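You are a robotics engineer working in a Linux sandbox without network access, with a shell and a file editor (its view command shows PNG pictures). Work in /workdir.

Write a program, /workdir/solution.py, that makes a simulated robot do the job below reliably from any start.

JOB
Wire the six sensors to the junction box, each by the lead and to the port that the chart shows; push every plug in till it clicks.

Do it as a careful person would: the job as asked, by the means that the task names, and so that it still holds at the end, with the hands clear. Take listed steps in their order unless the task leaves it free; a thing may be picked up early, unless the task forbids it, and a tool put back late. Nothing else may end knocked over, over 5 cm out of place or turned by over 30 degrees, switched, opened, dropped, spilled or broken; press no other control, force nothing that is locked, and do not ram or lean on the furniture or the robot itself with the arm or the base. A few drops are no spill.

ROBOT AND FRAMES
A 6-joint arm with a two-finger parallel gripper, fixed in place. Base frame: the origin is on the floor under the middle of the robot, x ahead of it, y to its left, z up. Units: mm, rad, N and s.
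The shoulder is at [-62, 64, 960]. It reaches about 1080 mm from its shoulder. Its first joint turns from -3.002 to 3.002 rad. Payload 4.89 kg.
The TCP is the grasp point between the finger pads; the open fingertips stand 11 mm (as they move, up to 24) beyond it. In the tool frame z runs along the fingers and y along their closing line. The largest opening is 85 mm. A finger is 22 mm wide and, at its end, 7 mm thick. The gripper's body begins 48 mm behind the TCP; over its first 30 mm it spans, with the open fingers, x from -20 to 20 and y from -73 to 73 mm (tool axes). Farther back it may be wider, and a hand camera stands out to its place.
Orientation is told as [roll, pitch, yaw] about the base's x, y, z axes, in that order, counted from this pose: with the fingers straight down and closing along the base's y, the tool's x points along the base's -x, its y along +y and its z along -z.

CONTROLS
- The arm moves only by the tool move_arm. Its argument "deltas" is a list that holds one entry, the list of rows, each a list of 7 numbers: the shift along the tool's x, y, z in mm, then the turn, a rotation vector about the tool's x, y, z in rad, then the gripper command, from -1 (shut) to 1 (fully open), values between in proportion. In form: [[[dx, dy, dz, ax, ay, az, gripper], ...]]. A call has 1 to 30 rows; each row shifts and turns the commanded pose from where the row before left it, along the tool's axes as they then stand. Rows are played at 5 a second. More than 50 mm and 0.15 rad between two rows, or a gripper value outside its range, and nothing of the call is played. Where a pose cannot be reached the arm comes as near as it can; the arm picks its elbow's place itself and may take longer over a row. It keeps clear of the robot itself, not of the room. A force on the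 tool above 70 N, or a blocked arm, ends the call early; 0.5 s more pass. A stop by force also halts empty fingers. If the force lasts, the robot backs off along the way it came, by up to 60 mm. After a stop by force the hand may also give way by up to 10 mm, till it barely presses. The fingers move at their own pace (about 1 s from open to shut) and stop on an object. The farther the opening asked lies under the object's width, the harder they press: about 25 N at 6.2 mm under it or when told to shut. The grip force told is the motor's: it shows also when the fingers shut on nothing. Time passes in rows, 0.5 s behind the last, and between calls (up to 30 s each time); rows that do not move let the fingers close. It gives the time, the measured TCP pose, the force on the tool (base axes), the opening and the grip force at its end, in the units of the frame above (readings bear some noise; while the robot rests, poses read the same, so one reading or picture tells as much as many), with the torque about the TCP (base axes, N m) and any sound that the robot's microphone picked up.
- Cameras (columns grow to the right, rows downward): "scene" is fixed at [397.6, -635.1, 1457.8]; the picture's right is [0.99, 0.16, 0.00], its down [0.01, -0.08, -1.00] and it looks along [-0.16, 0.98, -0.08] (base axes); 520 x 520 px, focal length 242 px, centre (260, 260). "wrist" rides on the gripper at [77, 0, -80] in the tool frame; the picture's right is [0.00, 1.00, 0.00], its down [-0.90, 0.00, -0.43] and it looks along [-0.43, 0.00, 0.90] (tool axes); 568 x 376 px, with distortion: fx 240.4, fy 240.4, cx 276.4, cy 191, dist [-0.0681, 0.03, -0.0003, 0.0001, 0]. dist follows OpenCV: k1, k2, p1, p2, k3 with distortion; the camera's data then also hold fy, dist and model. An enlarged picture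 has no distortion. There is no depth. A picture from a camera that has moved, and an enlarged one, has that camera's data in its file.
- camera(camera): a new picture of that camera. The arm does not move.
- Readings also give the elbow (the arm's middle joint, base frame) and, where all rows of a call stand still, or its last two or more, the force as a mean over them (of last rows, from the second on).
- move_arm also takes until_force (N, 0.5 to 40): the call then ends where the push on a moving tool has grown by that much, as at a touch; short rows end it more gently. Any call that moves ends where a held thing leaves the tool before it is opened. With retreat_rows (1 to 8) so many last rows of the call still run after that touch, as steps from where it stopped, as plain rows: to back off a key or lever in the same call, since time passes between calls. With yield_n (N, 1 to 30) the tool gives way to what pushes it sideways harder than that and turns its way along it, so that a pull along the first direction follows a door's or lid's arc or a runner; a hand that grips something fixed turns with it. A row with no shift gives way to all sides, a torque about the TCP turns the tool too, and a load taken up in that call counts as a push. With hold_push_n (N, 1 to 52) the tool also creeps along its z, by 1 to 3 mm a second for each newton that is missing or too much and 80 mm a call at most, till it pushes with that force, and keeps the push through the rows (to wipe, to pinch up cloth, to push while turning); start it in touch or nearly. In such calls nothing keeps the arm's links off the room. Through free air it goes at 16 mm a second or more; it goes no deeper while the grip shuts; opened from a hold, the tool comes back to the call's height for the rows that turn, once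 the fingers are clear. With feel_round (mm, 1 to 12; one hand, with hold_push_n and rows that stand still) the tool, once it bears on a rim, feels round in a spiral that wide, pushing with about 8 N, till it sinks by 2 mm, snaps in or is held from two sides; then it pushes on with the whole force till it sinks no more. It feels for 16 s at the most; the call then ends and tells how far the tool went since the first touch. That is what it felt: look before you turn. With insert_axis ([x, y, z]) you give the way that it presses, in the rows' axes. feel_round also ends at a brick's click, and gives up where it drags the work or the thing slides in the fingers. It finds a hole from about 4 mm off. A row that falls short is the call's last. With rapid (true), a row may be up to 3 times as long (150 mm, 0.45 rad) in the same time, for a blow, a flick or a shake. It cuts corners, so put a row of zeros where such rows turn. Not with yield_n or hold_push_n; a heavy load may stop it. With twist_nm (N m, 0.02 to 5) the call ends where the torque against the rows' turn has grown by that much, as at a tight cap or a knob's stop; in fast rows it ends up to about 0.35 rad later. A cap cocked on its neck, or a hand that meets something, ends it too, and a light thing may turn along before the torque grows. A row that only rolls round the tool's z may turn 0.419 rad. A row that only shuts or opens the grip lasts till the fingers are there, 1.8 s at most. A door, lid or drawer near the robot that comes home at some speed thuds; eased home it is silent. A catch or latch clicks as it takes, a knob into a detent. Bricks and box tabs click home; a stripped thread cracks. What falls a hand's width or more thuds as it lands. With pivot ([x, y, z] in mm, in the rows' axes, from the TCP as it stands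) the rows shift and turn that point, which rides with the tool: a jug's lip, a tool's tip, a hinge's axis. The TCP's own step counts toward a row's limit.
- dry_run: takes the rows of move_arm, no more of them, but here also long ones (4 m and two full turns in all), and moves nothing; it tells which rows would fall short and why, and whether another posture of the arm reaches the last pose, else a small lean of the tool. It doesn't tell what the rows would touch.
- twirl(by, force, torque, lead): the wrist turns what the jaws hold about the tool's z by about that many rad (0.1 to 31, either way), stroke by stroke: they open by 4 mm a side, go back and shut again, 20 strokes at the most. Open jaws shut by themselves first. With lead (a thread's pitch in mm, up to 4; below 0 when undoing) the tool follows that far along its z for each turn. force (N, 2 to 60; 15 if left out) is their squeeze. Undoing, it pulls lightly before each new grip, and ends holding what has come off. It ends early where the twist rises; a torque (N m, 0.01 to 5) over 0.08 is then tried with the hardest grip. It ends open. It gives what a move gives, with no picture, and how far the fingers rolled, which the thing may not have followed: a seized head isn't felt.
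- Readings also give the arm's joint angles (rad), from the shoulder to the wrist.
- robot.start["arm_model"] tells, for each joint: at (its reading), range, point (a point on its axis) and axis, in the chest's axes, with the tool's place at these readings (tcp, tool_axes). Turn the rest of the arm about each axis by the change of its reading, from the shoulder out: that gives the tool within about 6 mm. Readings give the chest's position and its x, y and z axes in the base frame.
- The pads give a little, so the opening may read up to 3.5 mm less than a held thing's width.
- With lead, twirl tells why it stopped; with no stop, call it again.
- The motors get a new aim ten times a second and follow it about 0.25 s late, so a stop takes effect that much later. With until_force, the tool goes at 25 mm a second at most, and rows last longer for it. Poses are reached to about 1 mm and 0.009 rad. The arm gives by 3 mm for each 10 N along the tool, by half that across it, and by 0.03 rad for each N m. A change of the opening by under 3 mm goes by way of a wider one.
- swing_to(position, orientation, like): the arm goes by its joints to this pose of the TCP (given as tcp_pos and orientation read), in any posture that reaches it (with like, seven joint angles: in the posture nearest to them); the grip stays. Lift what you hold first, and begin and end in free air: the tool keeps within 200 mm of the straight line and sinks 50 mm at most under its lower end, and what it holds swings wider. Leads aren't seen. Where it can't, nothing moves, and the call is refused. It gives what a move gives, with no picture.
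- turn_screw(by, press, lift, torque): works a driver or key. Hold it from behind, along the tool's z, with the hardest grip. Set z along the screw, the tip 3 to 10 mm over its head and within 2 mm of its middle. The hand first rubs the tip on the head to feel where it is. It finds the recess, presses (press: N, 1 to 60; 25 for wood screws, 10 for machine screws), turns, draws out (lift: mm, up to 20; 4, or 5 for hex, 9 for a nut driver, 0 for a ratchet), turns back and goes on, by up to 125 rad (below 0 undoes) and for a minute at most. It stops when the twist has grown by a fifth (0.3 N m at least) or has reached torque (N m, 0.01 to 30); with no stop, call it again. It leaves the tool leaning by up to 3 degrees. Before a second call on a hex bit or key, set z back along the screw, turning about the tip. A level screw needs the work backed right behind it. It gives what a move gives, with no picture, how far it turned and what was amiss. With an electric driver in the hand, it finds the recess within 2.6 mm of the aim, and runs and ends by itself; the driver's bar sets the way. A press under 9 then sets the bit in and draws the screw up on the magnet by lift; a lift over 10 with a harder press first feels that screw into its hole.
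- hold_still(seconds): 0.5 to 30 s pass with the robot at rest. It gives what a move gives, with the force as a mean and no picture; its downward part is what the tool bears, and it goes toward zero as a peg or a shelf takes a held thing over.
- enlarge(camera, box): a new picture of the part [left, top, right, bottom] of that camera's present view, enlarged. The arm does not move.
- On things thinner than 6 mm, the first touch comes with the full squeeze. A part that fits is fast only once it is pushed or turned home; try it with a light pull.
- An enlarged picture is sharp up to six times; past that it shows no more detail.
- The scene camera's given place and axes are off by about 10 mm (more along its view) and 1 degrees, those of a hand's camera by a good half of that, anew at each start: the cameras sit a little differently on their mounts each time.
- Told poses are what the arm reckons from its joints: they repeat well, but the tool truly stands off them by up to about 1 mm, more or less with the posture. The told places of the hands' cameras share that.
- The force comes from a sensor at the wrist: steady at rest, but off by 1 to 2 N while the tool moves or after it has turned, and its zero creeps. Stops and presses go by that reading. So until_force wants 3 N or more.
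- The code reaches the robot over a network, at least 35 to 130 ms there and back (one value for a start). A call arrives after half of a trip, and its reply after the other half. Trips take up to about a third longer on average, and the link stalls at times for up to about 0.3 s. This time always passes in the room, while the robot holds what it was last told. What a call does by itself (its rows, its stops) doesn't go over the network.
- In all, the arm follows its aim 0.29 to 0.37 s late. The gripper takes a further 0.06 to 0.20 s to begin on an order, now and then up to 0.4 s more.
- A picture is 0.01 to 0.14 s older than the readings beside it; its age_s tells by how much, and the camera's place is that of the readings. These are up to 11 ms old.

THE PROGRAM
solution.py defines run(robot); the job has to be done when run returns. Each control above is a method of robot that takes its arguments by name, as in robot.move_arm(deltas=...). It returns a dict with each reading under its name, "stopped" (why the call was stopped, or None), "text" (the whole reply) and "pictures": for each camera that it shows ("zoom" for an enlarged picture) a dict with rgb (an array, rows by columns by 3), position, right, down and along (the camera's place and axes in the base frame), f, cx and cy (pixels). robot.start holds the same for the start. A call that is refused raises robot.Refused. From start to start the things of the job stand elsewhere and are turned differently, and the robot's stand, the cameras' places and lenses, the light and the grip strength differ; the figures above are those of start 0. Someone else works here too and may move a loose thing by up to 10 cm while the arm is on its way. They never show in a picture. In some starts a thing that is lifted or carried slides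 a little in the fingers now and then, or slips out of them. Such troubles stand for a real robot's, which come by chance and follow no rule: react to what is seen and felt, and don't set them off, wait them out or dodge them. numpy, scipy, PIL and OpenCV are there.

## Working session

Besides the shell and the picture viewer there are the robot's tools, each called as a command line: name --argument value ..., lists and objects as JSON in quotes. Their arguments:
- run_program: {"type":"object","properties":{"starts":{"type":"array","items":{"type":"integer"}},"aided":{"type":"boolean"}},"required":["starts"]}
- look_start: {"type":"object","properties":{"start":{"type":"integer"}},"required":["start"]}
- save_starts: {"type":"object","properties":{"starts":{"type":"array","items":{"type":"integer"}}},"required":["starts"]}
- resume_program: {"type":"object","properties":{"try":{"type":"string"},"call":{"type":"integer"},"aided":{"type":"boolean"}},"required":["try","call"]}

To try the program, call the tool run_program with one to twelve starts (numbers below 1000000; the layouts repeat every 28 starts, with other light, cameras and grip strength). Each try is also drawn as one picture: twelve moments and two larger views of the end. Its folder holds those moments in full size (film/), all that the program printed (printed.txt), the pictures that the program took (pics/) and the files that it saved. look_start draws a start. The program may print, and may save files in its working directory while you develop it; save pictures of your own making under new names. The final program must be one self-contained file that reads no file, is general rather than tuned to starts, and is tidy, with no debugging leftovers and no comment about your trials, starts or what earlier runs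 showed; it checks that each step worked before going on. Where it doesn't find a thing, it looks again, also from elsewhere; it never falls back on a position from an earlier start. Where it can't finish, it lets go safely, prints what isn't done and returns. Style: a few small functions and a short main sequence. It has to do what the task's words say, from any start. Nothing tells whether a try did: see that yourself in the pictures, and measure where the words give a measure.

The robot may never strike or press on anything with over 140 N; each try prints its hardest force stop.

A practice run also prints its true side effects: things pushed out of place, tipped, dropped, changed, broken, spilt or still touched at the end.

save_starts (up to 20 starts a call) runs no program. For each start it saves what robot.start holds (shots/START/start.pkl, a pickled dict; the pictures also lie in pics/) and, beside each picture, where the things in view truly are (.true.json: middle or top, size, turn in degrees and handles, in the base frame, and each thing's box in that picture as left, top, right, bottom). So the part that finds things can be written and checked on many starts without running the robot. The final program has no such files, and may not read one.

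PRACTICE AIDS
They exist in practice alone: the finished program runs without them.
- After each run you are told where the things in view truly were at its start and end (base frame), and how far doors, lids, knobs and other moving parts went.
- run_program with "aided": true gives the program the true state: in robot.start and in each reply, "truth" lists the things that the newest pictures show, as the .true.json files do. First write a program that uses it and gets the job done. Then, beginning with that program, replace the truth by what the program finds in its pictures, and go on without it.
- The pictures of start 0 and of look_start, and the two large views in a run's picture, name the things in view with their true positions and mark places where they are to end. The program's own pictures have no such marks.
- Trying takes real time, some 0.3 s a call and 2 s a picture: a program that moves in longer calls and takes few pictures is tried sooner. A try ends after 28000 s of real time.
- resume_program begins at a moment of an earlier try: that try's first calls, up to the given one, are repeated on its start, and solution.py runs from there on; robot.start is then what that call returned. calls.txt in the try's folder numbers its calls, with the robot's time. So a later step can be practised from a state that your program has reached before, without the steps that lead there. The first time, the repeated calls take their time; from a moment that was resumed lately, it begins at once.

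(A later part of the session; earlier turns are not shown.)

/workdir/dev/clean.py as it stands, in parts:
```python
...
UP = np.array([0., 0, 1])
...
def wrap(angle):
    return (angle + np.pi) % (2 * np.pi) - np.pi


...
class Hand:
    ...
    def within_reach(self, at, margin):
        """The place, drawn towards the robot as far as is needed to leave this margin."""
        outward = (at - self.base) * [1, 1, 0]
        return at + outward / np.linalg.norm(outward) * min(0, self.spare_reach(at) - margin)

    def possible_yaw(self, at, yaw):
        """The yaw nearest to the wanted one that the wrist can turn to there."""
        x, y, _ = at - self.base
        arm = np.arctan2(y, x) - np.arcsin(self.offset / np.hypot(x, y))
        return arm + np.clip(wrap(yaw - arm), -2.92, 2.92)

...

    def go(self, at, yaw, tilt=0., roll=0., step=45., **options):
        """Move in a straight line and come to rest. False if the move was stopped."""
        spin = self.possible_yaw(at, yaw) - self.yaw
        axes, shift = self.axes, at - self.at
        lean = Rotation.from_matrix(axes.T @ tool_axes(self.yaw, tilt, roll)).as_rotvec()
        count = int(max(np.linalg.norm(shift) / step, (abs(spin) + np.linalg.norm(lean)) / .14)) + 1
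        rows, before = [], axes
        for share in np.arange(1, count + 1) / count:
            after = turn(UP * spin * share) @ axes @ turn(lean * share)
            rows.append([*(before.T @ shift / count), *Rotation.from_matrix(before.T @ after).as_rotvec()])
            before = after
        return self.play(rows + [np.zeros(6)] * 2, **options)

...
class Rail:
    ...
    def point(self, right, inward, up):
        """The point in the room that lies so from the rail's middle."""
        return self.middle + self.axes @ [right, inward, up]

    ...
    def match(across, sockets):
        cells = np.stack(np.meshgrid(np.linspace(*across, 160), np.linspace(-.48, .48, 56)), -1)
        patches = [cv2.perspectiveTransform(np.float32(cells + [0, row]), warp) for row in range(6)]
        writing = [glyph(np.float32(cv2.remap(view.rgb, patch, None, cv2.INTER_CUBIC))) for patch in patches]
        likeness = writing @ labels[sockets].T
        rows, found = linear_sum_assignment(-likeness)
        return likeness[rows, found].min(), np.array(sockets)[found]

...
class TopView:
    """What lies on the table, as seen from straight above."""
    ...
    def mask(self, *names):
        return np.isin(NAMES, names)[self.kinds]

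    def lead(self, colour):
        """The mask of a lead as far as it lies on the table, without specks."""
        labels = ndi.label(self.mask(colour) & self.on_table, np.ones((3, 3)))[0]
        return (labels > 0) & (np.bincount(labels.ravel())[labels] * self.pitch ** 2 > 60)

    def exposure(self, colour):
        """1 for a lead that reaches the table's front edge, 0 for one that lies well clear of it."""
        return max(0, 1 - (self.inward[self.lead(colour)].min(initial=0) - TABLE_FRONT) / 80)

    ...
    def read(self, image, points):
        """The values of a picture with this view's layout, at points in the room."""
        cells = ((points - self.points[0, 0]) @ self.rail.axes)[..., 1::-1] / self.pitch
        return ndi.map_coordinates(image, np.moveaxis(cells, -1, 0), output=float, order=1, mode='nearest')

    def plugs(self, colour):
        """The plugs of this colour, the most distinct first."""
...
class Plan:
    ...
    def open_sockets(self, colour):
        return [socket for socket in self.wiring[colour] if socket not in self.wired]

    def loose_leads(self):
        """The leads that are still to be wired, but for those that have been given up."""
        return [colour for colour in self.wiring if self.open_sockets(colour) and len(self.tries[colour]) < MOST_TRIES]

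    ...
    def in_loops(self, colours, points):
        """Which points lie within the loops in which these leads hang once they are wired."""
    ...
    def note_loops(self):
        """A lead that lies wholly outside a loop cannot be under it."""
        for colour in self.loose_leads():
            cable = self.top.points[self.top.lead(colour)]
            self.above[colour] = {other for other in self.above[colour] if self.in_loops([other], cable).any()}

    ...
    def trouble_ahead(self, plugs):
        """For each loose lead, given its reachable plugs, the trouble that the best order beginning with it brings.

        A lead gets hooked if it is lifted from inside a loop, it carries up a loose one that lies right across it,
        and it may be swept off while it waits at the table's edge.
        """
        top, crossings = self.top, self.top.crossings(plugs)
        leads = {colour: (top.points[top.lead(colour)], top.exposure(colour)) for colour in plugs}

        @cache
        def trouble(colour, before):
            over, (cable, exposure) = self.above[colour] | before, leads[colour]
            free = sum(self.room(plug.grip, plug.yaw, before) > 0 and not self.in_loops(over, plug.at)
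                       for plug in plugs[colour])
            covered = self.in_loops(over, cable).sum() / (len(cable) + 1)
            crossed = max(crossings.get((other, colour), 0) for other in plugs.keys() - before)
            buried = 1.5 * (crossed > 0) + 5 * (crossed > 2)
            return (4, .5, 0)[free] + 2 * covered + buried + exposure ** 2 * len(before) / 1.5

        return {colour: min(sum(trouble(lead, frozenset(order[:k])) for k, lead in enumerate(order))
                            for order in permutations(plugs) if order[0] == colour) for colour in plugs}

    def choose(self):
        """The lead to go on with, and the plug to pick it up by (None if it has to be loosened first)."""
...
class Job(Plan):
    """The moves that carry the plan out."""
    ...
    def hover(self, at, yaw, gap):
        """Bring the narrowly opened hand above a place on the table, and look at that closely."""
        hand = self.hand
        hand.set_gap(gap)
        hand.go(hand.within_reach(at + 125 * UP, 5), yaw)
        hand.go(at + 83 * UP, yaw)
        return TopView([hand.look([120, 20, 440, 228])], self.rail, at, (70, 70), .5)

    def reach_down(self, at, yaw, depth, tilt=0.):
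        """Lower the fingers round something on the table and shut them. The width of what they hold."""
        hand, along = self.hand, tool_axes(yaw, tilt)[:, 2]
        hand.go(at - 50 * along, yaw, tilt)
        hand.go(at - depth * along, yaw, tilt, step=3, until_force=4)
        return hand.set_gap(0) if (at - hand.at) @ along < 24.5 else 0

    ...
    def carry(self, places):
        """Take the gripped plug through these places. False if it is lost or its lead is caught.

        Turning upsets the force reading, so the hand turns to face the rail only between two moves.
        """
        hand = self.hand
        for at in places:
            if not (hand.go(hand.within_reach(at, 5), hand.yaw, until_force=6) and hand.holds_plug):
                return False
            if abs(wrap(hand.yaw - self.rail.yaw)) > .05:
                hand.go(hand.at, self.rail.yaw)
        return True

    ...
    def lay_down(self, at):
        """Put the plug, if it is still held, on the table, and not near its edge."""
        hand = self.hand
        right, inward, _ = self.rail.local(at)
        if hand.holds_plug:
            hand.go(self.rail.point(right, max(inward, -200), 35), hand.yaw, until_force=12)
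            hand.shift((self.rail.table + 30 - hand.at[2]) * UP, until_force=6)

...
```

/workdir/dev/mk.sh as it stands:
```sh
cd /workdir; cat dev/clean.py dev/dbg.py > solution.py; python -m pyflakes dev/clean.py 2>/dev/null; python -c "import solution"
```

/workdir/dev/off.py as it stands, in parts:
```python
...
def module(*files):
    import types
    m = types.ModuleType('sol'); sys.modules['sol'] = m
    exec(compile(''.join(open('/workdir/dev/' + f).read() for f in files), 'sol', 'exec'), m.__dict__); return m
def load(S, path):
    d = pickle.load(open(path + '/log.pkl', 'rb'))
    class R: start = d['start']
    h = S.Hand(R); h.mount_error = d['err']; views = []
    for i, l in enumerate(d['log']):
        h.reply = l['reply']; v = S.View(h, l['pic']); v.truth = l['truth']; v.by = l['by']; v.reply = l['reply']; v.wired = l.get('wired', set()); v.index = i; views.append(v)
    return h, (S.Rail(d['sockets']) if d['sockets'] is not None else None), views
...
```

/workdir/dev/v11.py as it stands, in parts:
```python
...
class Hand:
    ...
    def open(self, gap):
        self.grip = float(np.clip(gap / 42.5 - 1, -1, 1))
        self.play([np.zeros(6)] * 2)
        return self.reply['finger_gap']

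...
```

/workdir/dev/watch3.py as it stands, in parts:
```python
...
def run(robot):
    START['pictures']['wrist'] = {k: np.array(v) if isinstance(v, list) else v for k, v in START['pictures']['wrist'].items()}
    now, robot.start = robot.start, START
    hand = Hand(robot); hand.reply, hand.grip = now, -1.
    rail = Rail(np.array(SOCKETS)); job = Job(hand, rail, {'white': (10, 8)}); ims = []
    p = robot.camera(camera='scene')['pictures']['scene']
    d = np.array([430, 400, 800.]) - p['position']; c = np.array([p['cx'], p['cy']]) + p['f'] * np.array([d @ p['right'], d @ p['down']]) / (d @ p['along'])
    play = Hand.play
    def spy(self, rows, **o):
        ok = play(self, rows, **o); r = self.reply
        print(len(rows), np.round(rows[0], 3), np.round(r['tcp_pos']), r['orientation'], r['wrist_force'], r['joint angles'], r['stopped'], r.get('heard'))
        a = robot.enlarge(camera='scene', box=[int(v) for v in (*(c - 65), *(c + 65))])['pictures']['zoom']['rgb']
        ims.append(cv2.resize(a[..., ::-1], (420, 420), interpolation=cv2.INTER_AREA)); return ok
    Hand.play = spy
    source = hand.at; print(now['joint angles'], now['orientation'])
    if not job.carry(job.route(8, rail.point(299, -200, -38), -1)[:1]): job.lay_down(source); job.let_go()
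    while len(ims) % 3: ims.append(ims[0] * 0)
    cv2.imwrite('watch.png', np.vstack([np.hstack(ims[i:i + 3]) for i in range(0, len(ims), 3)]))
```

View /workdir/o.png

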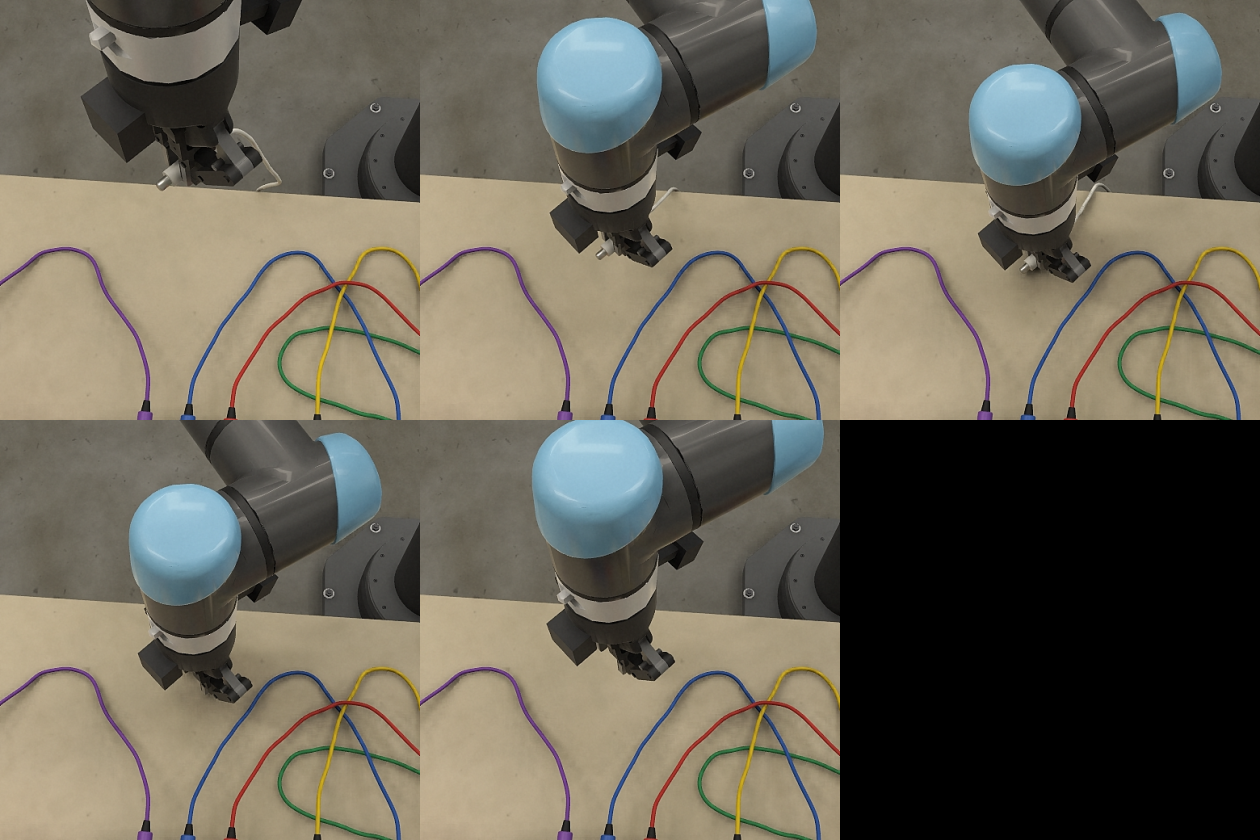

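```bash
cd /workdir && cp dev/clean.py dev/v12.py && python - <<'E'
s = open('dev/clean.py').read()
def sub(s, a, b, n=1):
    assert s.count(a) == n, (s.count(a), a)
    return s.replace(a, b)
s = sub(s, '''        """The yaw nearest to the wanted one that the wrist can turn to there."""
''', '''        """The yaw nearest to the wanted one (None: to the present one) that the wrist can turn to there."""
''')
s = sub(s, "return arm + np.clip(wrap(yaw - arm), -2.92, 2.92)", "return arm + np.clip(self.yaw - arm if yaw is None else wrap(yaw - arm), -2.92, 2.92)")
s = sub(s, "def go(self, at, yaw, tilt=0.", "def go(self, at, yaw=None, tilt=0.")
s = sub(s, "hand.go(at - depth * along, yaw, tilt, step=3, until_force=4)", "hand.go(at - depth * along, tilt=tilt, step=3, until_force=4)")
s = sub(s, "hand.go(hand.within_reach(at, 5), hand.yaw, until_force=6)", "hand.go(hand.within_reach(at, 5), until_force=6)")
s = sub(s, "max(inward, -200), 35), hand.yaw, until_force=12)", "max(inward, -200), 35), until_force=12)")
s = sub(s, "hand.go(at + 83 * UP, yaw)", "hand.go(at + 83 * UP)")
open('dev/v12a.py', 'w').write(s)
s = sub(s, '''            return (4, .5, 0)[free] + 2 * covered + buried + exposure ** 2 * len(before) / 1.5
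''', '''            swept = exposure ** 2 * len(before) / 1.5 + 5 * exposure * (covered > 0)
            return (4, .5, 0)[free] + 2 * covered + buried + swept
''')
s = sub(s, "and it may be swept off while it waits at the table's edge.", "and while it waits at the table's edge it may be swept off, above all by a loop that is laid on it.")
open('dev/clean.py', 'w').write(s)
E
sh dev/mk.sh; grep -n "hand.yaw" dev/clean.py
cat > dev/c14.py <<'E'
import sys; sys.path.insert(0,'dev')
from off import *
W = {'red': (0, 5), 'yellow': (1, 3), 'blue': (2, 6), 'green': (9, 4), 'white': (10, 8), 'purple': (11, 7)}
r = sys.argv[1]; out = []
for f in sys.argv[2:]:
    S = module(f); h, rail, V = load(S, 'runs/'+r); job = S.Job(h, rail, W)
    job.top = T = S.TopView([v for v in V if 'survey' in v.by][:4], rail, rail.point(0,-120,0), (640,220), 1.4)
    P = {c: T.plugs(c) for c in W}; T.plugs = lambda c: P[c]; E = {c: T.exposure(c) for c in W}; o = []
    while job.loose_leads():
        job.note_loops(); c, pl = job.choose(); cov = job.in_loops(job.above[c], T.points[T.lead(c)]).mean()
        o.append(c[0] + ('' if pl else '*') + ('(e%.1f)' % E[c] if E[c] > .1 else '') + ('c%.1f' % cov if cov else ''))
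        job.wired |= set(W[c]); T.kinds[T.mask(c)] = 9
        for p in P[c]: T.kinds[np.linalg.norm(T.points - p.at, axis=-1) < 32] = 9
        T.bulky = S.ndi.grey_opening(~T.mask('table'), 6)
        for k in job.loose_leads(): job.above[k].add(c)
    out.append(' '.join(o))
print(int(r.split('start')[1]) % 28, ' ==> '.join(out) if len(set(out)) > 1 else 'same ' + out[0])
E
echo 016_start0 026_start57 026_start86 026_start87 022_start60 026_start61 025_start62 026_start63 026_start92 026_start65 027_start206 026_start179 026_start68 026_start69 | tr ' ' '\n' | xargs -P 7 -I{} python dev/c14.py {} v12a.py clean.py 2>&1 | sort -n
```

```text
806:            if abs(wrap(hand.yaw - self.rail.yaw)) > .05:
845:        barred = (distance > 120) | (top.inward < -125) | (self.room(top.points, hand.yaw) < 10)
0 same r*(e0.3) p w(e1.0) yc0.4 b(e0.3)c0.2 gc0.3
1 same r* p(e0.8) w(e1.0) yc0.4 gc0.3 b*c0.6
2 same r*(e0.1) p w(e0.8)c0.1 gc0.4 b(e0.2)c0.3 y*c1.0
3 same r*(e1.0) b(e0.6)c0.2 yc0.5 p w(e0.4)c0.6 g(e0.5)
4 same y(e0.5) w(e0.3) b(e1.0) r(e0.6) gc0.4 p
5 b(e1.0) yc0.3 w(e0.9) gc0.1 r(e0.3)c0.3 pc0.2 ==> b(e1.0) r(e0.3) yc0.3 w(e0.9) gc0.2 pc0.2
6 same y r(e1.0) p w(e0.5)c0.2 b(e0.7)c0.3 gc0.4
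7 same r*(e0.2) y(e1.0) p b(e0.4)c0.1 w*(e0.4)c0.7 g*c0.9
8 same r*(e1.0) p w(e0.3)c0.4 b(e0.7)c0.2 yc0.7 gc0.4
9 same y r(e0.3) p w(e0.7)c0.1 gc0.3 b*(e0.4)c0.5
10 same g* w(e0.5)c0.4 b(e0.7) rc0.5 y*c1.0 p*c0.6
11 same w b(e0.9) yc0.5 gc0.5 r(e0.1) p*c0.5
12 same b(e1.0) r(e1.0) p w(e1.0) yc0.7 gc0.4
13 same r*(e0.2) w(e0.4) pc0.2 b(e0.1)c0.4 yc0.8 gc0.2
```

```bash
cd /workdir && sed 's/+ 5 \* exposure \* (covered > 0)/+ 9 * exposure * (covered > 0)/' dev/clean.py > dev/v12b.py && echo 016_start0 026_start57 026_start86 026_start87 022_start60 026_start61 025_start62 026_start63 026_start92 026_start65 027_start206 026_start179 026_start68 026_start69 | tr ' ' '\n' | xargs -P 7 -I{} python dev/c14.py {} clean.py v12b.py 2>&1 | sort -n | grep -v same
cat > dev/c15.py <<'E'
# how far outward loose plugs were pushed while another lead was wired
import sys, re; sys.path.insert(0,'dev')
from off import *
S = module('clean.py')
W = {'red': (0, 5), 'yellow': (1, 3), 'blue': (2, 6), 'green': (9, 4), 'white': (10, 8), 'purple': (11, 7)}
for r in sys.argv[1:]:
    h, rail, V = load(S, r); ev = open(r + '/events.txt').read().split('\n')
    ch = [(int(re.match(r'\[v(\d+)', e).group(1)), e.split('-> ')[1].split()[:2]) for e in ev if '] choose' in e]
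    last = {}
    for n, (v, (c, p)) in enumerate(ch):
        if V[v-5].by[0] == 'survey' and 'survey' in V[v-5].by and v > 16: continue
        job = S.Job(h, rail, W); job.wired = set(V[v-1].wired)
        T = S.TopView(V[v-4:v], rail, rail.point(0,-120,0), (640,220), 1.4); now = {}
        for k in job.loose_leads():
            if len(job.open_sockets(k)) < 2: continue
            thick = S.ndi.gaussian_filter(T.lead(k).astype(float), 5 / T.pitch) > .55
            if thick.any(): now[k] = T.inward[thick].min()
            if k in last and k in now and now[k] < -235 and now[k] < last[k] - 8: print(r[5:], int(r.split('start')[1]) % 28, 'v', v, k, '%.0f -> %.0f' % (last[k], now[k]), 'by', ch[n-1][1], flush=True)
        last = now
E
ls -d runs/02[4567]_start* | xargs -P 7 -n 2 python dev/c15.py 2>&1 | sort -k2,2n
```

```text
6 y r(e1.0) p w(e0.5)c0.2 b(e0.7)c0.3 gc0.4 ==> b(e0.7) r(e1.0) p w(e0.5)c0.3 gc0.4 y*c1.0
9 y r(e0.3) p w(e0.7)c0.1 gc0.3 b*(e0.4)c0.5 ==> w(e0.7) b(e0.4) g r(e0.3)c0.5 y*c1.0 p*c0.7
026_start86 2 v 21 red -218 -> -239 by ['red', 'None']
026_start86 2 v 27 red -239 -> -262 by ['purple', '+1[174.']
026_start87 3 v 51 white -236 -> -259 by ['purple', '-1[']
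026_start61 5 v 46 red -228 -> -238 by ['white', '+1[']
024_start118 6 v 34 white -242 -> -262 by ['red', '-1[']
024_start118 6 v 64 white -259 -> -270 by ['purple', '+0[']
024_start90 6 v 22 white -241 -> -276 by ['yellow', '+1[']
024_start90 6 v 34 white -276 -> -284 by ['red', '-1[']
025_start146 6 v 34 white -242 -> -260 by ['red', '-1[']
025_start62 6 v 34 white -242 -> -263 by ['red', '-1[']
026_start174 6 v 34 white -241 -> -260 by ['red', '-1[']
026_start63 7 v 27 white -221 -> -257 by ['yellow', '-1[']
026_start65 9 v 28 blue -231 -> -266 by ['yellow', '+0[-420.']
024_start150 10 v 50 white -257 -> -280 by ['white', 'None']
024_start66 10 v 38 white -252 -> -285 by ['white', 'None']
027_start206 10 v 74 white -249 -> -285 by ['purple', '+0[']
024_start123 11 v 75 blue -241 -> -250 by ['red', '-1[']
026_start69 13 v 21 red -213 -> -243 by ['red', 'None']
```

```bash
cd /workdir && sed -i 's/\[:1\]): job.lay_down(source); job.let_go()/): job.lay_down(source); job.let_go()/' dev/watch3.py && cat dev/clean.py dev/watch3.py > solution.py
```

```text
(no output)
```

resume_program --try "027_start206" --call 274

```text
start 206: the program ran to its end; ended at 786 s after 15 calls; force stops 0; side effects: sw white lead a is still touched; picture: runs/030_start206/film.png
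truly, at the start (base frame, mm): red sensor lead middle [622.0, 500.0, 747.0]; red sensor plug middle [737.0, 516.0, 747.0], turned 88.0 degrees; red sensor plug middle [739.0, 565.0, 747.0], turned 96.0 degrees; yellow sensor lead middle [301.0, 484.0, 743.0]; yellow sensor plug middle [436.0, 484.0, 747.0], turned -66.0 degrees; yellow sensor plug middle [415.0, 530.0, 747.0], turned -66.0 degrees; blue sensor lead middle [114.0, 407.0, 743.0]; blue sensor plug middle [245.0, 402.0, 747.0], turned 99.0 degrees; blue sensor plug middle [238.0, 451.0, 747.0], turned -82.0 degrees; green sensor lead middle [260.0, 588.0, 743.0]; green sensor plug middle [132.0, 559.0, 747.0], turned -89.0 degrees; green sensor plug middle [131.0, 609.0, 747.0], turned -89.0 degrees; white sensor lead middle [461.0, 457.0, 743.0]; white sensor plug middle [347.0, 392.0, 747.0], turned -72.0 degrees; white sensor plug middle [331.0, 439.0, 747.0], turned -71.0 degrees; purple sensor lead middle [701.0, 513.0, 743.0]
truly, at the end (base frame, mm): red sensor lead middle [272.0, 513.0, 767.0]; red sensor plug middle [400.0, 616.0, 785.0], turned 177.0 degrees; red sensor plug middle [125.0, 616.0, 785.0], turned 62.0 degrees; yellow sensor lead middle [250.0, 494.0, 760.0]; yellow sensor plug middle [320.0, 616.0, 785.0], turned 25.0 degrees; yellow sensor plug middle [185.0, 616.0, 785.0], turned 175.0 degrees; blue sensor lead middle [342.0, 498.0, 759.0]; blue sensor plug middle [440.0, 616.0, 785.0], turned -37.0 degrees; blue sensor plug middle [245.0, 616.0, 785.0], turned -180.0 degrees; green sensor lead middle [267.0, 545.0, 743.0]; green sensor plug middle [144.0, 549.0, 747.0], turned 62.0 degrees; green sensor plug middle [145.0, 613.0, 747.0], turned -105.0 degrees; white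 sensor lead middle [522.0, 449.0, 757.0]; white sensor plug middle [519.0, 546.0, 818.0], turned 95.0 degrees; purple sensor lead middle [597.0, 504.0, 761.0]; purple sensor plug middle [480.0, 616.0, 785.0], turned -169.0 degrees
[0.487, 0.478, 0.0, 2.091, 2.566, 1.573, 2.918] [0.002, -0.002, -2.431]
13 [ 9.2560e+00 -1.0747e+01 -4.2033e+01  0.0000e+00  0.0000e+00 -2.0000e-02] [ 446.  513. 1228.] [0.0, 0.003, -2.205] [0.3, -0.3, -0.9] [0.714, 0.363, 0.0, 0.918, 1.285, 1.569, 2.92] None None
29 [ 0.    0.    0.    0.   -0.   -0.14] [ 446.  514. 1228.] [0.003, 0.005, 1.569] [-3.6, -0.4, -4.9] [0.717, 0.374, 0.0, 0.899, 1.265, 1.573, -0.853] None None
7 [ 1.2214e+01 -4.1488e+01 -4.7000e-02  1.0000e-03 -1.0000e-03  0.0000e+00] [ 653.  452. 1228.] [0.003, -0.003, 1.569] [-0.4, 0.4, 0.0] [0.469, 0.806, 0.0, 0.18, 0.986, 1.566, -1.1] None None
5 [-1.0830e+01 -1.4361e+01  2.5643e+01  1.0000e-03  1.0000e-03 -0.0000e+00] [ 696.  486. 1151.] [-0.004, -0.004, 1.569] [1.1, -0.5, -0.8] [0.483, 0.906, 0.0, 0.216, 1.127, 1.569, -1.086] None None
4 [-1.6415e+01  2.8048e+01  2.9101e+01 -2.0000e-03  2.0000e-03  0.0000e+00] [ 640.  517. 1093.] [-0.003, 0.005, 1.569] [0.2, -0.1, 0.7] [0.557, 0.712, 0.0, 0.723, 1.435, 1.576, -1.012] None None
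5 [-5.3070e+00  2.3332e+01  3.2309e+01 -1.0000e-03 -2.0000e-03 -0.0000e+00] [570. 533. 996.] [-0.002, -0.003, 1.569] [0.0, 0.9, -0.7] [0.625, 0.6, 0.0, 1.159, 1.763, 1.569, -0.944] None None
6 [-2.2690e+00  1.2375e+01  3.8650e+01 -0.0000e+00  1.0000e-03  0.0000e+00] [520. 543. 842.] [0.008, -0.002, 1.569] [0.6, -0.6, 0.2] [0.677, 0.679, 0.0, 1.447, 2.121, 1.566, -0.892] None None
```

```bash
cd /workdir && sh dev/mk.sh
```

```text
(no output)
```

run_program --starts '[262,89,202,93]'

```text
start 262: the program ran to its end; ended at 1160 s after 453 calls; force stops 0; side effects: none; picture: runs/031_start262/film.png
truly, at the start (base frame, mm): red sensor lead middle [621.0, 500.0, 747.0]; red sensor plug middle [737.0, 516.0, 747.0], turned 88.0 degrees; red sensor plug middle [739.0, 566.0, 747.0], turned 96.0 degrees; yellow sensor lead middle [301.0, 485.0, 743.0]; yellow sensor plug middle [436.0, 484.0, 747.0], turned -66.0 degrees; yellow sensor plug middle [415.0, 530.0, 747.0], turned -66.0 degrees; blue sensor lead middle [113.0, 407.0, 743.0]; blue sensor plug middle [245.0, 402.0, 747.0], turned 99.0 degrees; blue sensor plug middle [238.0, 451.0, 747.0], turned -82.0 degrees; green sensor lead middle [260.0, 588.0, 743.0]; green sensor plug middle [132.0, 559.0, 747.0], turned -89.0 degrees; white sensor lead middle [461.0, 457.0, 743.0]; white sensor plug middle [347.0, 392.0, 747.0], turned -72.0 degrees; white sensor plug middle [331.0, 439.0, 747.0], turned -71.0 degrees; purple sensor lead middle [701.0, 514.0, 743.0]; purple sensor plug middle [570.0, 513.0, 747.0], turned -101.0 degrees
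truly, at the end (base frame, mm): red sensor lead middle [273.0, 513.0, 767.0]; red sensor plug middle [400.0, 616.0, 785.0], turned -168.0 degrees; red sensor plug middle [125.0, 616.0, 785.0], turned 178.0 degrees; yellow sensor lead middle [248.0, 494.0, 759.0]; yellow sensor plug middle [320.0, 616.0, 785.0], turned 160.0 degrees; yellow sensor plug middle [185.0, 616.0, 785.0], turned 178.0 degrees; blue sensor lead middle [345.0, 500.0, 757.0]; blue sensor plug middle [440.0, 616.0, 785.0], turned -11.0 degrees; blue sensor plug middle [245.0, 616.0, 785.0], turned -179.0 degrees; green sensor lead middle [476.0, 504.0, 761.0]; green sensor plug middle [360.0, 616.0, 785.0], turned 7.0 degrees; green sensor plug middle [595.0, 616.0, 785.0], turned -179.0 degrees; white sensor lead middle [585.0, 494.0, 758.0]; white sensor plug middle [520.0, 616.0, 785.0], turned -9.0 degrees; white sensor plug middle [655.0, 616.0, 785.0], turned 175.0 degrees; purple sensor lead middle [590.0, 504.0, 767.0]
wired 12 steps 14 drag 2 fail 0 unplug 0 feel 0 pops 0 thuds 0

start 89: the program ran to its end; ended at 1033 s after 417 calls; force stops 0; side effects: none; picture: runs/031_start89/film.png
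truly, at the start (base frame, mm): red sensor lead middle [538.0, 536.0, 743.0]; red sensor plug middle [658.0, 511.0, 747.0], turned -85.0 degrees; red sensor plug middle [675.0, 557.0, 747.0], turned -92.0 degrees; yellow sensor lead middle [314.0, 584.0, 743.0]; yellow sensor plug middle [443.0, 614.0, 747.0], turned -66.0 degrees; yellow sensor plug middle [422.0, 659.0, 747.0], turned -66.0 degrees; blue sensor lead middle [11.0, 462.0, 741.0]; blue sensor plug middle [141.0, 484.0, 747.0], turned -68.0 degrees; blue sensor plug middle [122.0, 530.0, 747.0], turned -68.0 degrees; green sensor lead middle [29.0, 583.0, 743.0]; green sensor plug middle [-101.0, 563.0, 747.0], turned -93.0 degrees; green sensor plug middle [-99.0, 613.0, 747.0], turned -93.0 degrees; white sensor lead middle [494.0, 492.0, 745.0]; white sensor plug middle [356.0, 479.0, 747.0], turned 91.0 degrees; white sensor plug middle [377.0, 516.0, 747.0], turned 91.0 degrees; purple sensor lead middle [683.0, 627.0, 743.0]
truly, at the end (base frame, mm): red sensor lead middle [162.0, 612.0, 762.0]; red sensor plug middle [300.0, 716.0, 785.0], turned 3.0 degrees; red sensor plug middle [25.0, 716.0, 785.0], turned 64.0 degrees; yellow sensor lead middle [155.0, 595.0, 770.0]; yellow sensor plug middle [85.0, 716.0, 785.0], turned 83.0 degrees; yellow sensor plug middle [220.0, 716.0, 785.0], turned -177.0 degrees; blue sensor lead middle [247.0, 598.0, 760.0]; blue sensor plug middle [340.0, 716.0, 785.0], turned 1.0 degrees; blue sensor plug middle [145.0, 716.0, 785.0], turned 179.0 degrees; green sensor lead middle [378.0, 604.0, 763.0]; green sensor plug middle [260.0, 716.0, 785.0], turned -21.0 degrees; green sensor plug middle [495.0, 716.0, 785.0], turned -117.0 degrees; white sensor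 lead middle [488.0, 594.0, 758.0]; white sensor plug middle [420.0, 716.0, 785.0], turned 2.0 degrees; white sensor plug middle [555.0, 716.0, 785.0], turned -6.0 degrees; purple sensor lead middle [494.0, 604.0, 762.0]
wired 12 steps 12 drag 0 fail 0 unplug 0 feel 0 pops 0 thuds 0

start 202: the program ran to its end; ended at 1023 s after 417 calls; force stops 0; side effects: none; picture: runs/031_start202/film.png
truly, at the start (base frame, mm): red sensor lead middle [687.0, 434.0, 744.0]; red sensor plug middle [825.0, 431.0, 747.0], turned -84.0 degrees; red sensor plug middle [804.0, 477.0, 747.0], turned 100.0 degrees; yellow sensor lead middle [301.0, 542.0, 743.0]; yellow sensor plug middle [429.0, 573.0, 747.0], turned -65.0 degrees; yellow sensor plug middle [408.0, 619.0, 747.0], turned -66.0 degrees; blue sensor lead middle [114.0, 475.0, 743.0]; blue sensor plug middle [237.0, 430.0, 747.0], turned 81.0 degrees; blue sensor plug middle [245.0, 479.0, 747.0], turned 82.0 degrees; green sensor lead middle [166.0, 642.0, 743.0]; green sensor plug middle [44.0, 596.0, 747.0], turned -79.0 degrees; green sensor plug middle [35.0, 645.0, 747.0], turned -79.0 degrees; white sensor lead middle [531.0, 460.0, 745.0]; white sensor plug middle [401.0, 447.0, 747.0], turned 89.0 degrees; white sensor plug middle [403.0, 476.0, 747.0], turned 90.0 degrees; purple sensor lead middle [721.0, 562.0, 743.0]
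truly, at the end (base frame, mm): red sensor lead middle [262.0, 562.0, 763.0]; red sensor plug middle [400.0, 666.0, 785.0], turned 176.0 degrees; red sensor plug middle [125.0, 666.0, 785.0], turned 172.0 degrees; yellow sensor lead middle [253.0, 544.0, 758.0]; yellow sensor plug middle [320.0, 666.0, 785.0], turned 46.0 degrees; yellow sensor plug middle [185.0, 666.0, 785.0], turned 179.0 degrees; blue sensor lead middle [347.0, 554.0, 767.0]; blue sensor plug middle [245.0, 666.0, 785.0], turned 113.0 degrees; blue sensor plug middle [440.0, 666.0, 785.0], turned -180.0 degrees; green sensor lead middle [497.0, 558.0, 764.0]; green sensor plug middle [360.0, 666.0, 785.0], turned -4.0 degrees; green sensor plug middle [595.0, 666.0, 785.0], turned -165.0 degrees; white sensor lead middle [584.0, 556.0, 770.0]; white sensor plug middle [655.0, 666.0, 785.0], turned 179.0 degrees; white sensor plug middle [520.0, 666.0, 785.0], turned 0.0 degrees; purple sensor lead middle [596.0, 555.0, 760.0]
wired 12 steps 12 drag 0 fail 0 unplug 0 feel 0 pops 0 thuds 0

start 93: the program ran to its end; ended at 1150 s after 453 calls; force stops 0; side effects: none; picture: runs/031_start93/film.png
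truly, at the start (base frame, mm): red sensor lead middle [471.0, 528.0, 743.0]; red sensor plug middle [583.0, 460.0, 747.0], turned 70.0 degrees; red sensor plug middle [601.0, 507.0, 747.0], turned 70.0 degrees; yellow sensor lead middle [186.0, 604.0, 743.0]; yellow sensor plug middle [304.0, 583.0, 747.0], turned -107.0 degrees; yellow sensor plug middle [318.0, 631.0, 747.0], turned -107.0 degrees; blue sensor lead middle [6.0, 472.0, 743.0]; blue sensor plug middle [136.0, 457.0, 747.0], turned 94.0 degrees; blue sensor plug middle [133.0, 506.0, 747.0], turned 95.0 degrees; green sensor lead middle [16.0, 667.0, 743.0]; white sensor lead middle [380.0, 460.0, 743.0]; white sensor plug middle [250.0, 471.0, 747.0], turned -106.0 degrees; white sensor plug middle [263.0, 519.0, 747.0], turned -106.0 degrees; purple sensor lead middle [561.0, 531.0, 743.0]; purple sensor plug middle [429.0, 531.0, 747.0], turned -101.0 degrees; purple sensor plug middle [439.0, 582.0, 747.0], turned -103.0 degrees
truly, at the end (base frame, mm): red sensor lead middle [165.0, 561.0, 764.0]; red sensor plug middle [300.0, 666.0, 785.0], turned 134.0 degrees; red sensor plug middle [25.0, 666.0, 785.0], turned 179.0 degrees; yellow sensor lead middle [179.0, 550.0, 759.0]; yellow sensor plug middle [220.0, 666.0, 785.0], turned -1.0 degrees; yellow sensor plug middle [85.0, 666.0, 785.0], turned 170.0 degrees; blue sensor lead middle [241.0, 563.0, 765.0]; blue sensor plug middle [145.0, 666.0, 785.0], turned 2.0 degrees; blue sensor plug middle [340.0, 666.0, 785.0], turned 1.0 degrees; green sensor lead middle [365.0, 559.0, 761.0]; green sensor plug middle [260.0, 666.0, 785.0], turned -67.0 degrees; green sensor plug middle [495.0, 666.0, 785.0], turned -166.0 degrees; white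 sensor lead middle [480.0, 544.0, 760.0]; white sensor plug middle [420.0, 666.0, 785.0], turned -10.0 degrees; white sensor plug middle [555.0, 666.0, 785.0], turned -176.0 degrees; purple sensor lead middle [496.0, 555.0, 759.0]
wired 12 steps 14 drag 2 fail 0 unplug 0 feel 0 pops 0 thuds 0
```

```bash
cd /workdir && cp dev/clean.py dev/v13.py && cp dev/clean.py solution.py && python -c "import solution" && awk 'length > 120 {print FNR": "length}' solution.py; grep -n -i "open(\|pickle\|truth\|debug\|trial\|print(" solution.py; python - <<'E'
import ast, re
s = open('/workdir/solution.py').read(); t = ast.parse(s)
names = [n.name for n in ast.walk(t) if isinstance(n, (ast.FunctionDef, ast.ClassDef))] + [x.id for n in t.body if isinstance(n, ast.Assign) for x in ast.walk(n.targets[0]) if isinstance(x, ast.Name)] + [a.asname or a.name for n in t.body if isinstance(n, (ast.Import, ast.ImportFrom)) for a in n.names]
print('unused:', [n for n in names if len(re.findall(r'\b' + n + r'\b', s)) < 2])
print('longest:', sorted(((n.end_lineno - n.lineno + 1, n.name) for n in ast.walk(t) if isinstance(n, ast.FunctionDef)), reverse=True)[:5], len(s.split('\n')))
E
tail -42 solution.py
```

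```text
940:            print(f'Not done: {len(self.open_sockets(colour))} of the plugs of the {colour} lead could not be put in.')
949:        print('Nothing is wired:', reason)
954:        print('Stopped early:', reason)
unused: ['run']
longest: [(27, 'plugs'), (23, '__init__'), (22, 'trouble_ahead'), (20, 'seat_in_hand'), (19, 'plan_drag')] 956
        self.let_go()

    def press_all(self):
        """Press each plug home once more, and take note of any that is gone."""
        for socket in sorted(self.wired):
            if self.grip_wired(socket, self.slant(socket)):
                self.hand.shift(9 * self.inward, step=1, until_force=18)
            else:
                self.wired.discard(socket)
            self.let_go()

    def wire_all(self):
        """Go on until every lead is wired and checked, or given up."""
        for _ in range(MOST_STEPS):
            self.advance()
            if not self.loose_leads():
                self.press_all()
            if not self.loose_leads():
                return

    def withdraw(self):
        """Put down what is still held, take the hand away and tell what is left undone."""
        self.lay_down(self.hand.at)
        self.let_go()
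        self.hand.go(self.rail.point(0, -130, 280), self.rail.yaw)
        for colour in filter(self.open_sockets, self.wiring):
            print(f'Not done: {len(self.open_sockets(colour))} of the plugs of the {colour} lead could not be put in.')


def run(robot):
    hand = Hand(robot)
    try:
        rail = find_rail(hand)
        job = Job(hand, rail, read_chart(hand, rail))
    except (GiveUp, robot.Refused) as reason:
        print('Nothing is wired:', reason)
        return
    try:
        job.wire_all()
    except robot.Refused as reason:
        print('Stopped early:', reason)
    job.withdraw()
```

run_program --starts '[14,15,16,17,18]'

```text
start 14: the program ran to its end; ended at 1155 s after 443 calls; force stops 0; side effects: none; picture: runs/032_start14/film.png
truly, at the start (base frame, mm): red sensor lead middle [734.0, 533.0, 744.0]; red sensor plug middle [838.0, 617.0, 747.0], turned -47.0 degrees; yellow sensor lead middle [354.0, 626.0, 743.0]; yellow sensor plug middle [483.0, 601.0, 747.0], turned -90.0 degrees; yellow sensor plug middle [483.0, 651.0, 747.0], turned -90.0 degrees; blue sensor lead middle [-7.0, 537.0, 743.0]; blue sensor plug middle [117.0, 495.0, 747.0], turned 82.0 degrees; blue sensor plug middle [124.0, 544.0, 747.0], turned 83.0 degrees; green sensor lead middle [132.0, 699.0, 743.0]; green sensor plug middle [10.0, 658.0, 747.0], turned -78.0 degrees; green sensor plug middle [-1.0, 707.0, 747.0], turned -78.0 degrees; white sensor lead middle [320.0, 466.0, 742.0]; white sensor plug middle [190.0, 485.0, 747.0], turned 70.0 degrees; white sensor plug middle [207.0, 532.0, 747.0], turned 70.0 degrees; purple sensor lead middle [706.0, 576.0, 744.0]; purple sensor plug middle [583.0, 614.0, 747.0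], turned -115.0 degrees
truly, at the end (base frame, mm): red sensor lead middle [215.0, 611.0, 766.0]; red sensor plug middle [350.0, 716.0, 785.0], turned 175.0 degrees; red sensor plug middle [75.0, 716.0, 785.0], turned 178.0 degrees; yellow sensor lead middle [201.0, 593.0, 759.0]; yellow sensor plug middle [270.0, 716.0, 785.0], turned 178.0 degrees; yellow sensor plug middle [135.0, 716.0, 785.0], turned 163.0 degrees; blue sensor lead middle [292.0, 598.0, 760.0]; blue sensor plug middle [390.0, 716.0, 785.0], turned 0.0 degrees; blue sensor plug middle [195.0, 716.0, 785.0], turned 127.0 degrees; green sensor lead middle [426.0, 604.0, 761.0]; green sensor plug middle [310.0, 716.0, 785.0], turned -2.0 degrees; green sensor plug middle [545.0, 716.0, 785.0], turned -133.0 degrees; white sensor lead middle [538.0, 605.0, 760.0]; white sensor plug middle [605.0, 716.0, 785.0], turned -1.0 degrees; white sensor plug middle [470.0, 716.0, 785.0], turned 150.0 degrees; purple sensor lead middle [548.0, 626.0, 761.0]

start 15: the program ran to its end; ended at 1077 s after 429 calls; force stops 0; side effects: none; picture: runs/032_start15/film.png
truly, at the start (base frame, mm): red sensor lead middle [710.0, 584.0, 744.0]; yellow sensor lead middle [255.0, 671.0, 743.0]; yellow sensor plug middle [383.0, 637.0, 747.0], turned -94.0 degrees; yellow sensor plug middle [386.0, 687.0, 747.0], turned -94.0 degrees; blue sensor lead middle [-18.0, 530.0, 743.0]; blue sensor plug middle [108.0, 491.0, 747.0], turned 84.0 degrees; blue sensor plug middle [113.0, 540.0, 747.0], turned 85.0 degrees; green sensor lead middle [-21.0, 708.0, 743.0]; green sensor plug middle [-148.0, 688.0, 747.0], turned -86.0 degrees; green sensor plug middle [-151.0, 738.0, 747.0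], turned -86.0 degrees; white sensor lead middle [411.0, 477.0, 743.0]; white sensor plug middle [283.0, 508.0, 747.0], turned 65.0 degrees; white sensor plug middle [304.0, 554.0, 747.0], turned 65.0 degrees; purple sensor lead middle [595.0, 615.0, 744.0]
truly, at the end (base frame, mm): red sensor lead middle [166.0, 611.0, 764.0]; red sensor plug middle [300.0, 716.0, 785.0], turned 135.0 degrees; red sensor plug middle [25.0, 716.0, 785.0], turned 179.0 degrees; yellow sensor lead middle [157.0, 594.0, 758.0]; yellow sensor plug middle [220.0, 716.0, 785.0], turned 149.0 degrees; yellow sensor plug middle [85.0, 716.0, 785.0], turned 178.0 degrees; blue sensor lead middle [241.0, 615.0, 761.0]; blue sensor plug middle [145.0, 716.0, 785.0], turned 172.0 degrees; blue sensor plug middle [340.0, 716.0, 785.0], turned 6.0 degrees; green sensor lead middle [385.0, 605.0, 761.0]; green sensor plug middle [260.0, 716.0, 785.0], turned -1.0 degrees; green sensor plug middle [495.0, 716.0, 785.0], turned -105.0 degrees; white sensor lead middle [461.0, 609.0, 776.0]; white sensor plug middle [555.0, 716.0, 785.0], turned 0.0 degrees; white sensor plug middle [420.0, 716.0, 785.0], turned 179.0 degrees; purple sensor lead middle [495.0, 607.0, 757.0]

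start 16: the program ran to its end; ended at 1263 s after 499 calls; force stops 0; side effects: none; picture: runs/032_start16/film.png
truly, at the start (base frame, mm): red sensor lead middle [757.0, 540.0, 744.0]; red sensor plug middle [888.0, 528.0, 747.0], turned 94.0 degrees; red sensor plug middle [883.0, 578.0, 747.0], turned 96.0 degrees; yellow sensor lead middle [374.0, 489.0, 743.0]; yellow sensor plug middle [501.0, 532.0, 747.0], turned -53.0 degrees; yellow sensor plug middle [471.0, 572.0, 747.0], turned -53.0 degrees; blue sensor lead middle [36.0, 408.0, 743.0]; blue sensor plug middle [167.0, 404.0, 747.0], turned 100.0 degrees; blue sensor plug middle [159.0, 454.0, 747.0], turned 100.0 degrees; green sensor lead middle [145.0, 501.0, 743.0]; green sensor plug middle [14.0, 504.0, 747.0], turned -103.0 degrees; green sensor plug middle [25.0, 553.0, 747.0], turned -102.0 degrees; white sensor lead middle [533.0, 402.0, 743.0]; white sensor plug middle [402.0, 418.0, 747.0], turned -109.0 degrees; white sensor plug middle [418.0, 465.0, 747.0], turned -109.0 degrees; purple sensor lead middle [701.0, 520.0, 744.0]
truly, at the end (base frame, mm): red sensor lead middle [275.0, 513.0, 765.0]; red sensor plug middle [400.0, 616.0, 785.0], turned 2.0 degrees; red sensor plug middle [125.0, 616.0, 785.0], turned 180.0 degrees; yellow sensor lead middle [254.0, 507.0, 757.0]; yellow sensor plug middle [185.0, 616.0, 785.0], turned 178.0 degrees; yellow sensor plug middle [320.0, 616.0, 785.0], turned 180.0 degrees; blue sensor lead middle [342.0, 515.0, 763.0]; blue sensor plug middle [245.0, 616.0, 785.0], turned 177.0 degrees; blue sensor plug middle [440.0, 616.0, 785.0], turned 180.0 degrees; green sensor lead middle [477.0, 504.0, 760.0]; green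 sensor plug middle [360.0, 616.0, 785.0], turned -1.0 degrees; green sensor plug middle [595.0, 616.0, 785.0], turned -139.0 degrees; white sensor lead middle [592.0, 495.0, 757.0]; white sensor plug middle [520.0, 616.0, 785.0], turned 0.0 degrees; white sensor plug middle [655.0, 616.0, 785.0], turned -10.0 degrees; purple sensor lead middle [598.0, 504.0, 762.0]

start 17: the program ran to its end; ended at 1142 s after 443 calls; force stops 0; side effects: none; picture: runs/032_start17/film.png
truly, at the start (base frame, mm): red sensor lead middle [558.0, 401.0, 738.0]; red sensor plug middle [685.0, 434.0, 747.0], turned -64.0 degrees; red sensor plug middle [663.0, 479.0, 747.0], turned -64.0 degrees; yellow sensor lead middle [311.0, 602.0, 743.0]; yellow sensor plug middle [409.0, 596.0, 747.0], turned -114.0 degrees; yellow sensor plug middle [429.0, 642.0, 747.0], turned -114.0 degrees; blue sensor lead middle [16.0, 407.0, 740.0]; blue sensor plug middle [141.0, 449.0, 747.0], turned -59.0 degrees; blue sensor plug middle [115.0, 492.0, 747.0], turned -60.0 degrees; green sensor lead middle [143.0, 561.0, 743.0]; green sensor plug middle [18.0, 524.0, 747.0], turned -85.0 degrees; green sensor plug middle [13.0, 573.0, 747.0], turned -85.0 degrees; white sensor lead middle [453.0, 469.0, 743.0]; white sensor plug middle [324.0, 443.0, 747.0], turned -90.0 degrees; white sensor plug middle [324.0, 493.0, 747.0], turned -90.0 degrees; purple sensor lead middle [648.0, 544.0, 743.0]
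truly, at the end (base frame, mm): red sensor lead middle [214.0, 562.0, 762.0]; red sensor plug middle [350.0, 666.0, 785.0], turned -1.0 degrees; red sensor plug middle [75.0, 666.0, 785.0], turned -178.0 degrees; yellow sensor lead middle [232.0, 551.0, 762.0]; yellow sensor plug middle [270.0, 666.0, 785.0], turned -140.0 degrees; yellow sensor plug middle [135.0, 666.0, 785.0], turned -178.0 degrees; blue sensor lead middle [293.0, 548.0, 759.0]; blue sensor plug middle [390.0, 666.0, 785.0], turned -1.0 degrees; blue sensor plug middle [195.0, 666.0, 785.0], turned -177.0 degrees; green sensor lead middle [421.0, 555.0, 763.0]; green sensor plug middle [310.0, 666.0, 785.0], turned -19.0 degrees; green sensor plug middle [545.0, 666.0, 785.0], turned 178.0 degrees; white sensor lead middle [528.0, 544.0, 760.0]; white sensor plug middle [470.0, 666.0, 785.0], turned -8.0 degrees; white sensor plug middle [605.0, 666.0, 785.0], turned 179.0 degrees; purple sensor lead middle [542.0, 556.0, 762.0]

start 18: the program ran to its end; ended at 1015 s after 411 calls; force stops 0; side effects: none; picture: runs/032_start18/film.png
truly, at the start (base frame, mm): red sensor lead middle [559.0, 614.0, 744.0]; red sensor plug middle [653.0, 512.0, 747.0], turned 48.0 degrees; red sensor plug middle [666.0, 558.0, 747.0], turned 45.0 degrees; yellow sensor lead middle [314.0, 687.0, 743.0]; yellow sensor plug middle [440.0, 645.0, 747.0], turned 172.0 degrees; yellow sensor plug middle [445.0, 693.0, 747.0], turned -99.0 degrees; blue sensor lead middle [-2.0, 586.0, 743.0]; blue sensor plug middle [126.0, 555.0, 747.0], turned 88.0 degrees; blue sensor plug middle [128.0, 605.0, 747.0], turned 89.0 degrees; green sensor lead middle [43.0, 680.0, 743.0]; white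 sensor lead middle [443.0, 590.0, 743.0]; white sensor plug middle [351.0, 492.0, 747.0], turned -54.0 degrees; white sensor plug middle [328.0, 536.0, 747.0], turned -53.0 degrees; purple sensor lead middle [783.0, 651.0, 743.0]; purple sensor plug middle [651.0, 652.0, 747.0], turned -102.0 degrees; purple sensor plug middle [661.0, 701.0, 747.0], turned -102.0 degrees
truly, at the end (base frame, mm): red sensor lead middle [214.0, 611.0, 763.0]; red sensor plug middle [350.0, 716.0, 785.0], turned 88.0 degrees; red sensor plug middle [75.0, 716.0, 785.0], turned 179.0 degrees; yellow sensor lead middle [200.0, 606.0, 762.0]; yellow sensor plug middle [135.0, 716.0, 785.0], turned 125.0 degrees; yellow sensor plug middle [270.0, 716.0, 785.0], turned 180.0 degrees; blue sensor lead middle [291.0, 598.0, 759.0]; blue sensor plug middle [390.0, 716.0, 785.0], turned 0.0 degrees; blue sensor plug middle [195.0, 716.0, 785.0], turned -179.0 degrees; green sensor lead middle [429.0, 604.0, 761.0]; green sensor plug middle [310.0, 716.0, 785.0], turned 1.0 degrees; green sensor plug middle [545.0, 716.0, 785.0], turned -175.0 degrees; white sensor lead middle [535.0, 594.0, 758.0]; white sensor plug middle [470.0, 716.0, 785.0], turned 0.0 degrees; white sensor plug middle [605.0, 716.0, 785.0], turned 3.0 degrees; purple sensor lead middle [545.0, 603.0, 763.0]
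```

```bash
cd /workdir; cmp solution.py dev/clean.py; ls runs/032_start14 runs/032_start14/film; ls runs/032_start14/pics | sed -n '1,30p' | tr '\n' ' '; cat runs/032_start1[4-8]/printed.txt | head; tail -3 runs/032_start14/calls.txt
```

```text
runs/032_start14:
calls.txt
film
film.png
pics
printed.txt
solution.py

runs/032_start14/film:
00_0s.png
01_36s.png
02_76s.png
03_102s.png
04_175s.png
05_247s.png
06_358s.png
07_508s.png
08_715s.png
09_838s.png
10_988s.png
11_1155s.png
000_scene.json 000_scene.png 000_wrist.json 000_wrist.png 002_wrist.json 002_wrist.png 005_wrist.json 005_wrist.png 007_wrist.json 007_wrist.png 010_wrist.json 010_wrist.png 012_wrist.json 012_wrist.png 015_wrist.json 015_wrist.png 017_wrist.json 017_wrist.png 020_wrist.json 020_wrist.png 022_zoom.json 022_zoom.png 025_zoom.json 025_zoom.png 027_zoom.json 027_zoom.png 030_zoom.json 030_zoom.png 032_zoom.json 032_zoom.png 441 1150.8 s move_arm
442 1152.4 s move_arm
443 1155.0 s move_arm
```

```bash
cd /workdir && cat > dev/ver.py <<'E'
# per run: the chart picture, the right-hand labels, and the end view (plugs in the rail)
import sys, glob, cv2, numpy as np
rows = []
for r in sys.argv[1:]:
    z = sorted(glob.glob(f'runs/{r}/pics/*_zoom.png'))
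    fit = lambda im, w: cv2.resize(im, (w, 190), interpolation=cv2.INTER_AREA)
    chart = cv2.imread(z[3])[::-1, ::-1]; last = cv2.imread(z[-1])[::-1, ::-1]
    film = cv2.imread(f'runs/{r}/film.png')
    row = np.hstack([fit(chart, 310), fit(cv2.imread(z[1])[::-1, ::-1], 290), fit(last, 290), fit(film[690:900, 658:1060][::-1, ::-1], 360)]).copy()
    cv2.putText(row, r[4:], (4, 16), 0, .6, (0, 255, 255), 2); rows.append(row)
cv2.imwrite('o.png', np.vstack(rows))
E
python dev/ver.py 032_start14 032_start15 032_start16 032_start17 032_start18; python -c "
import cv2; print(cv2.imread('/workdir/runs/032_start14/film/11_1155s.png').shape)"
```

```text
(400, 640, 3)
```

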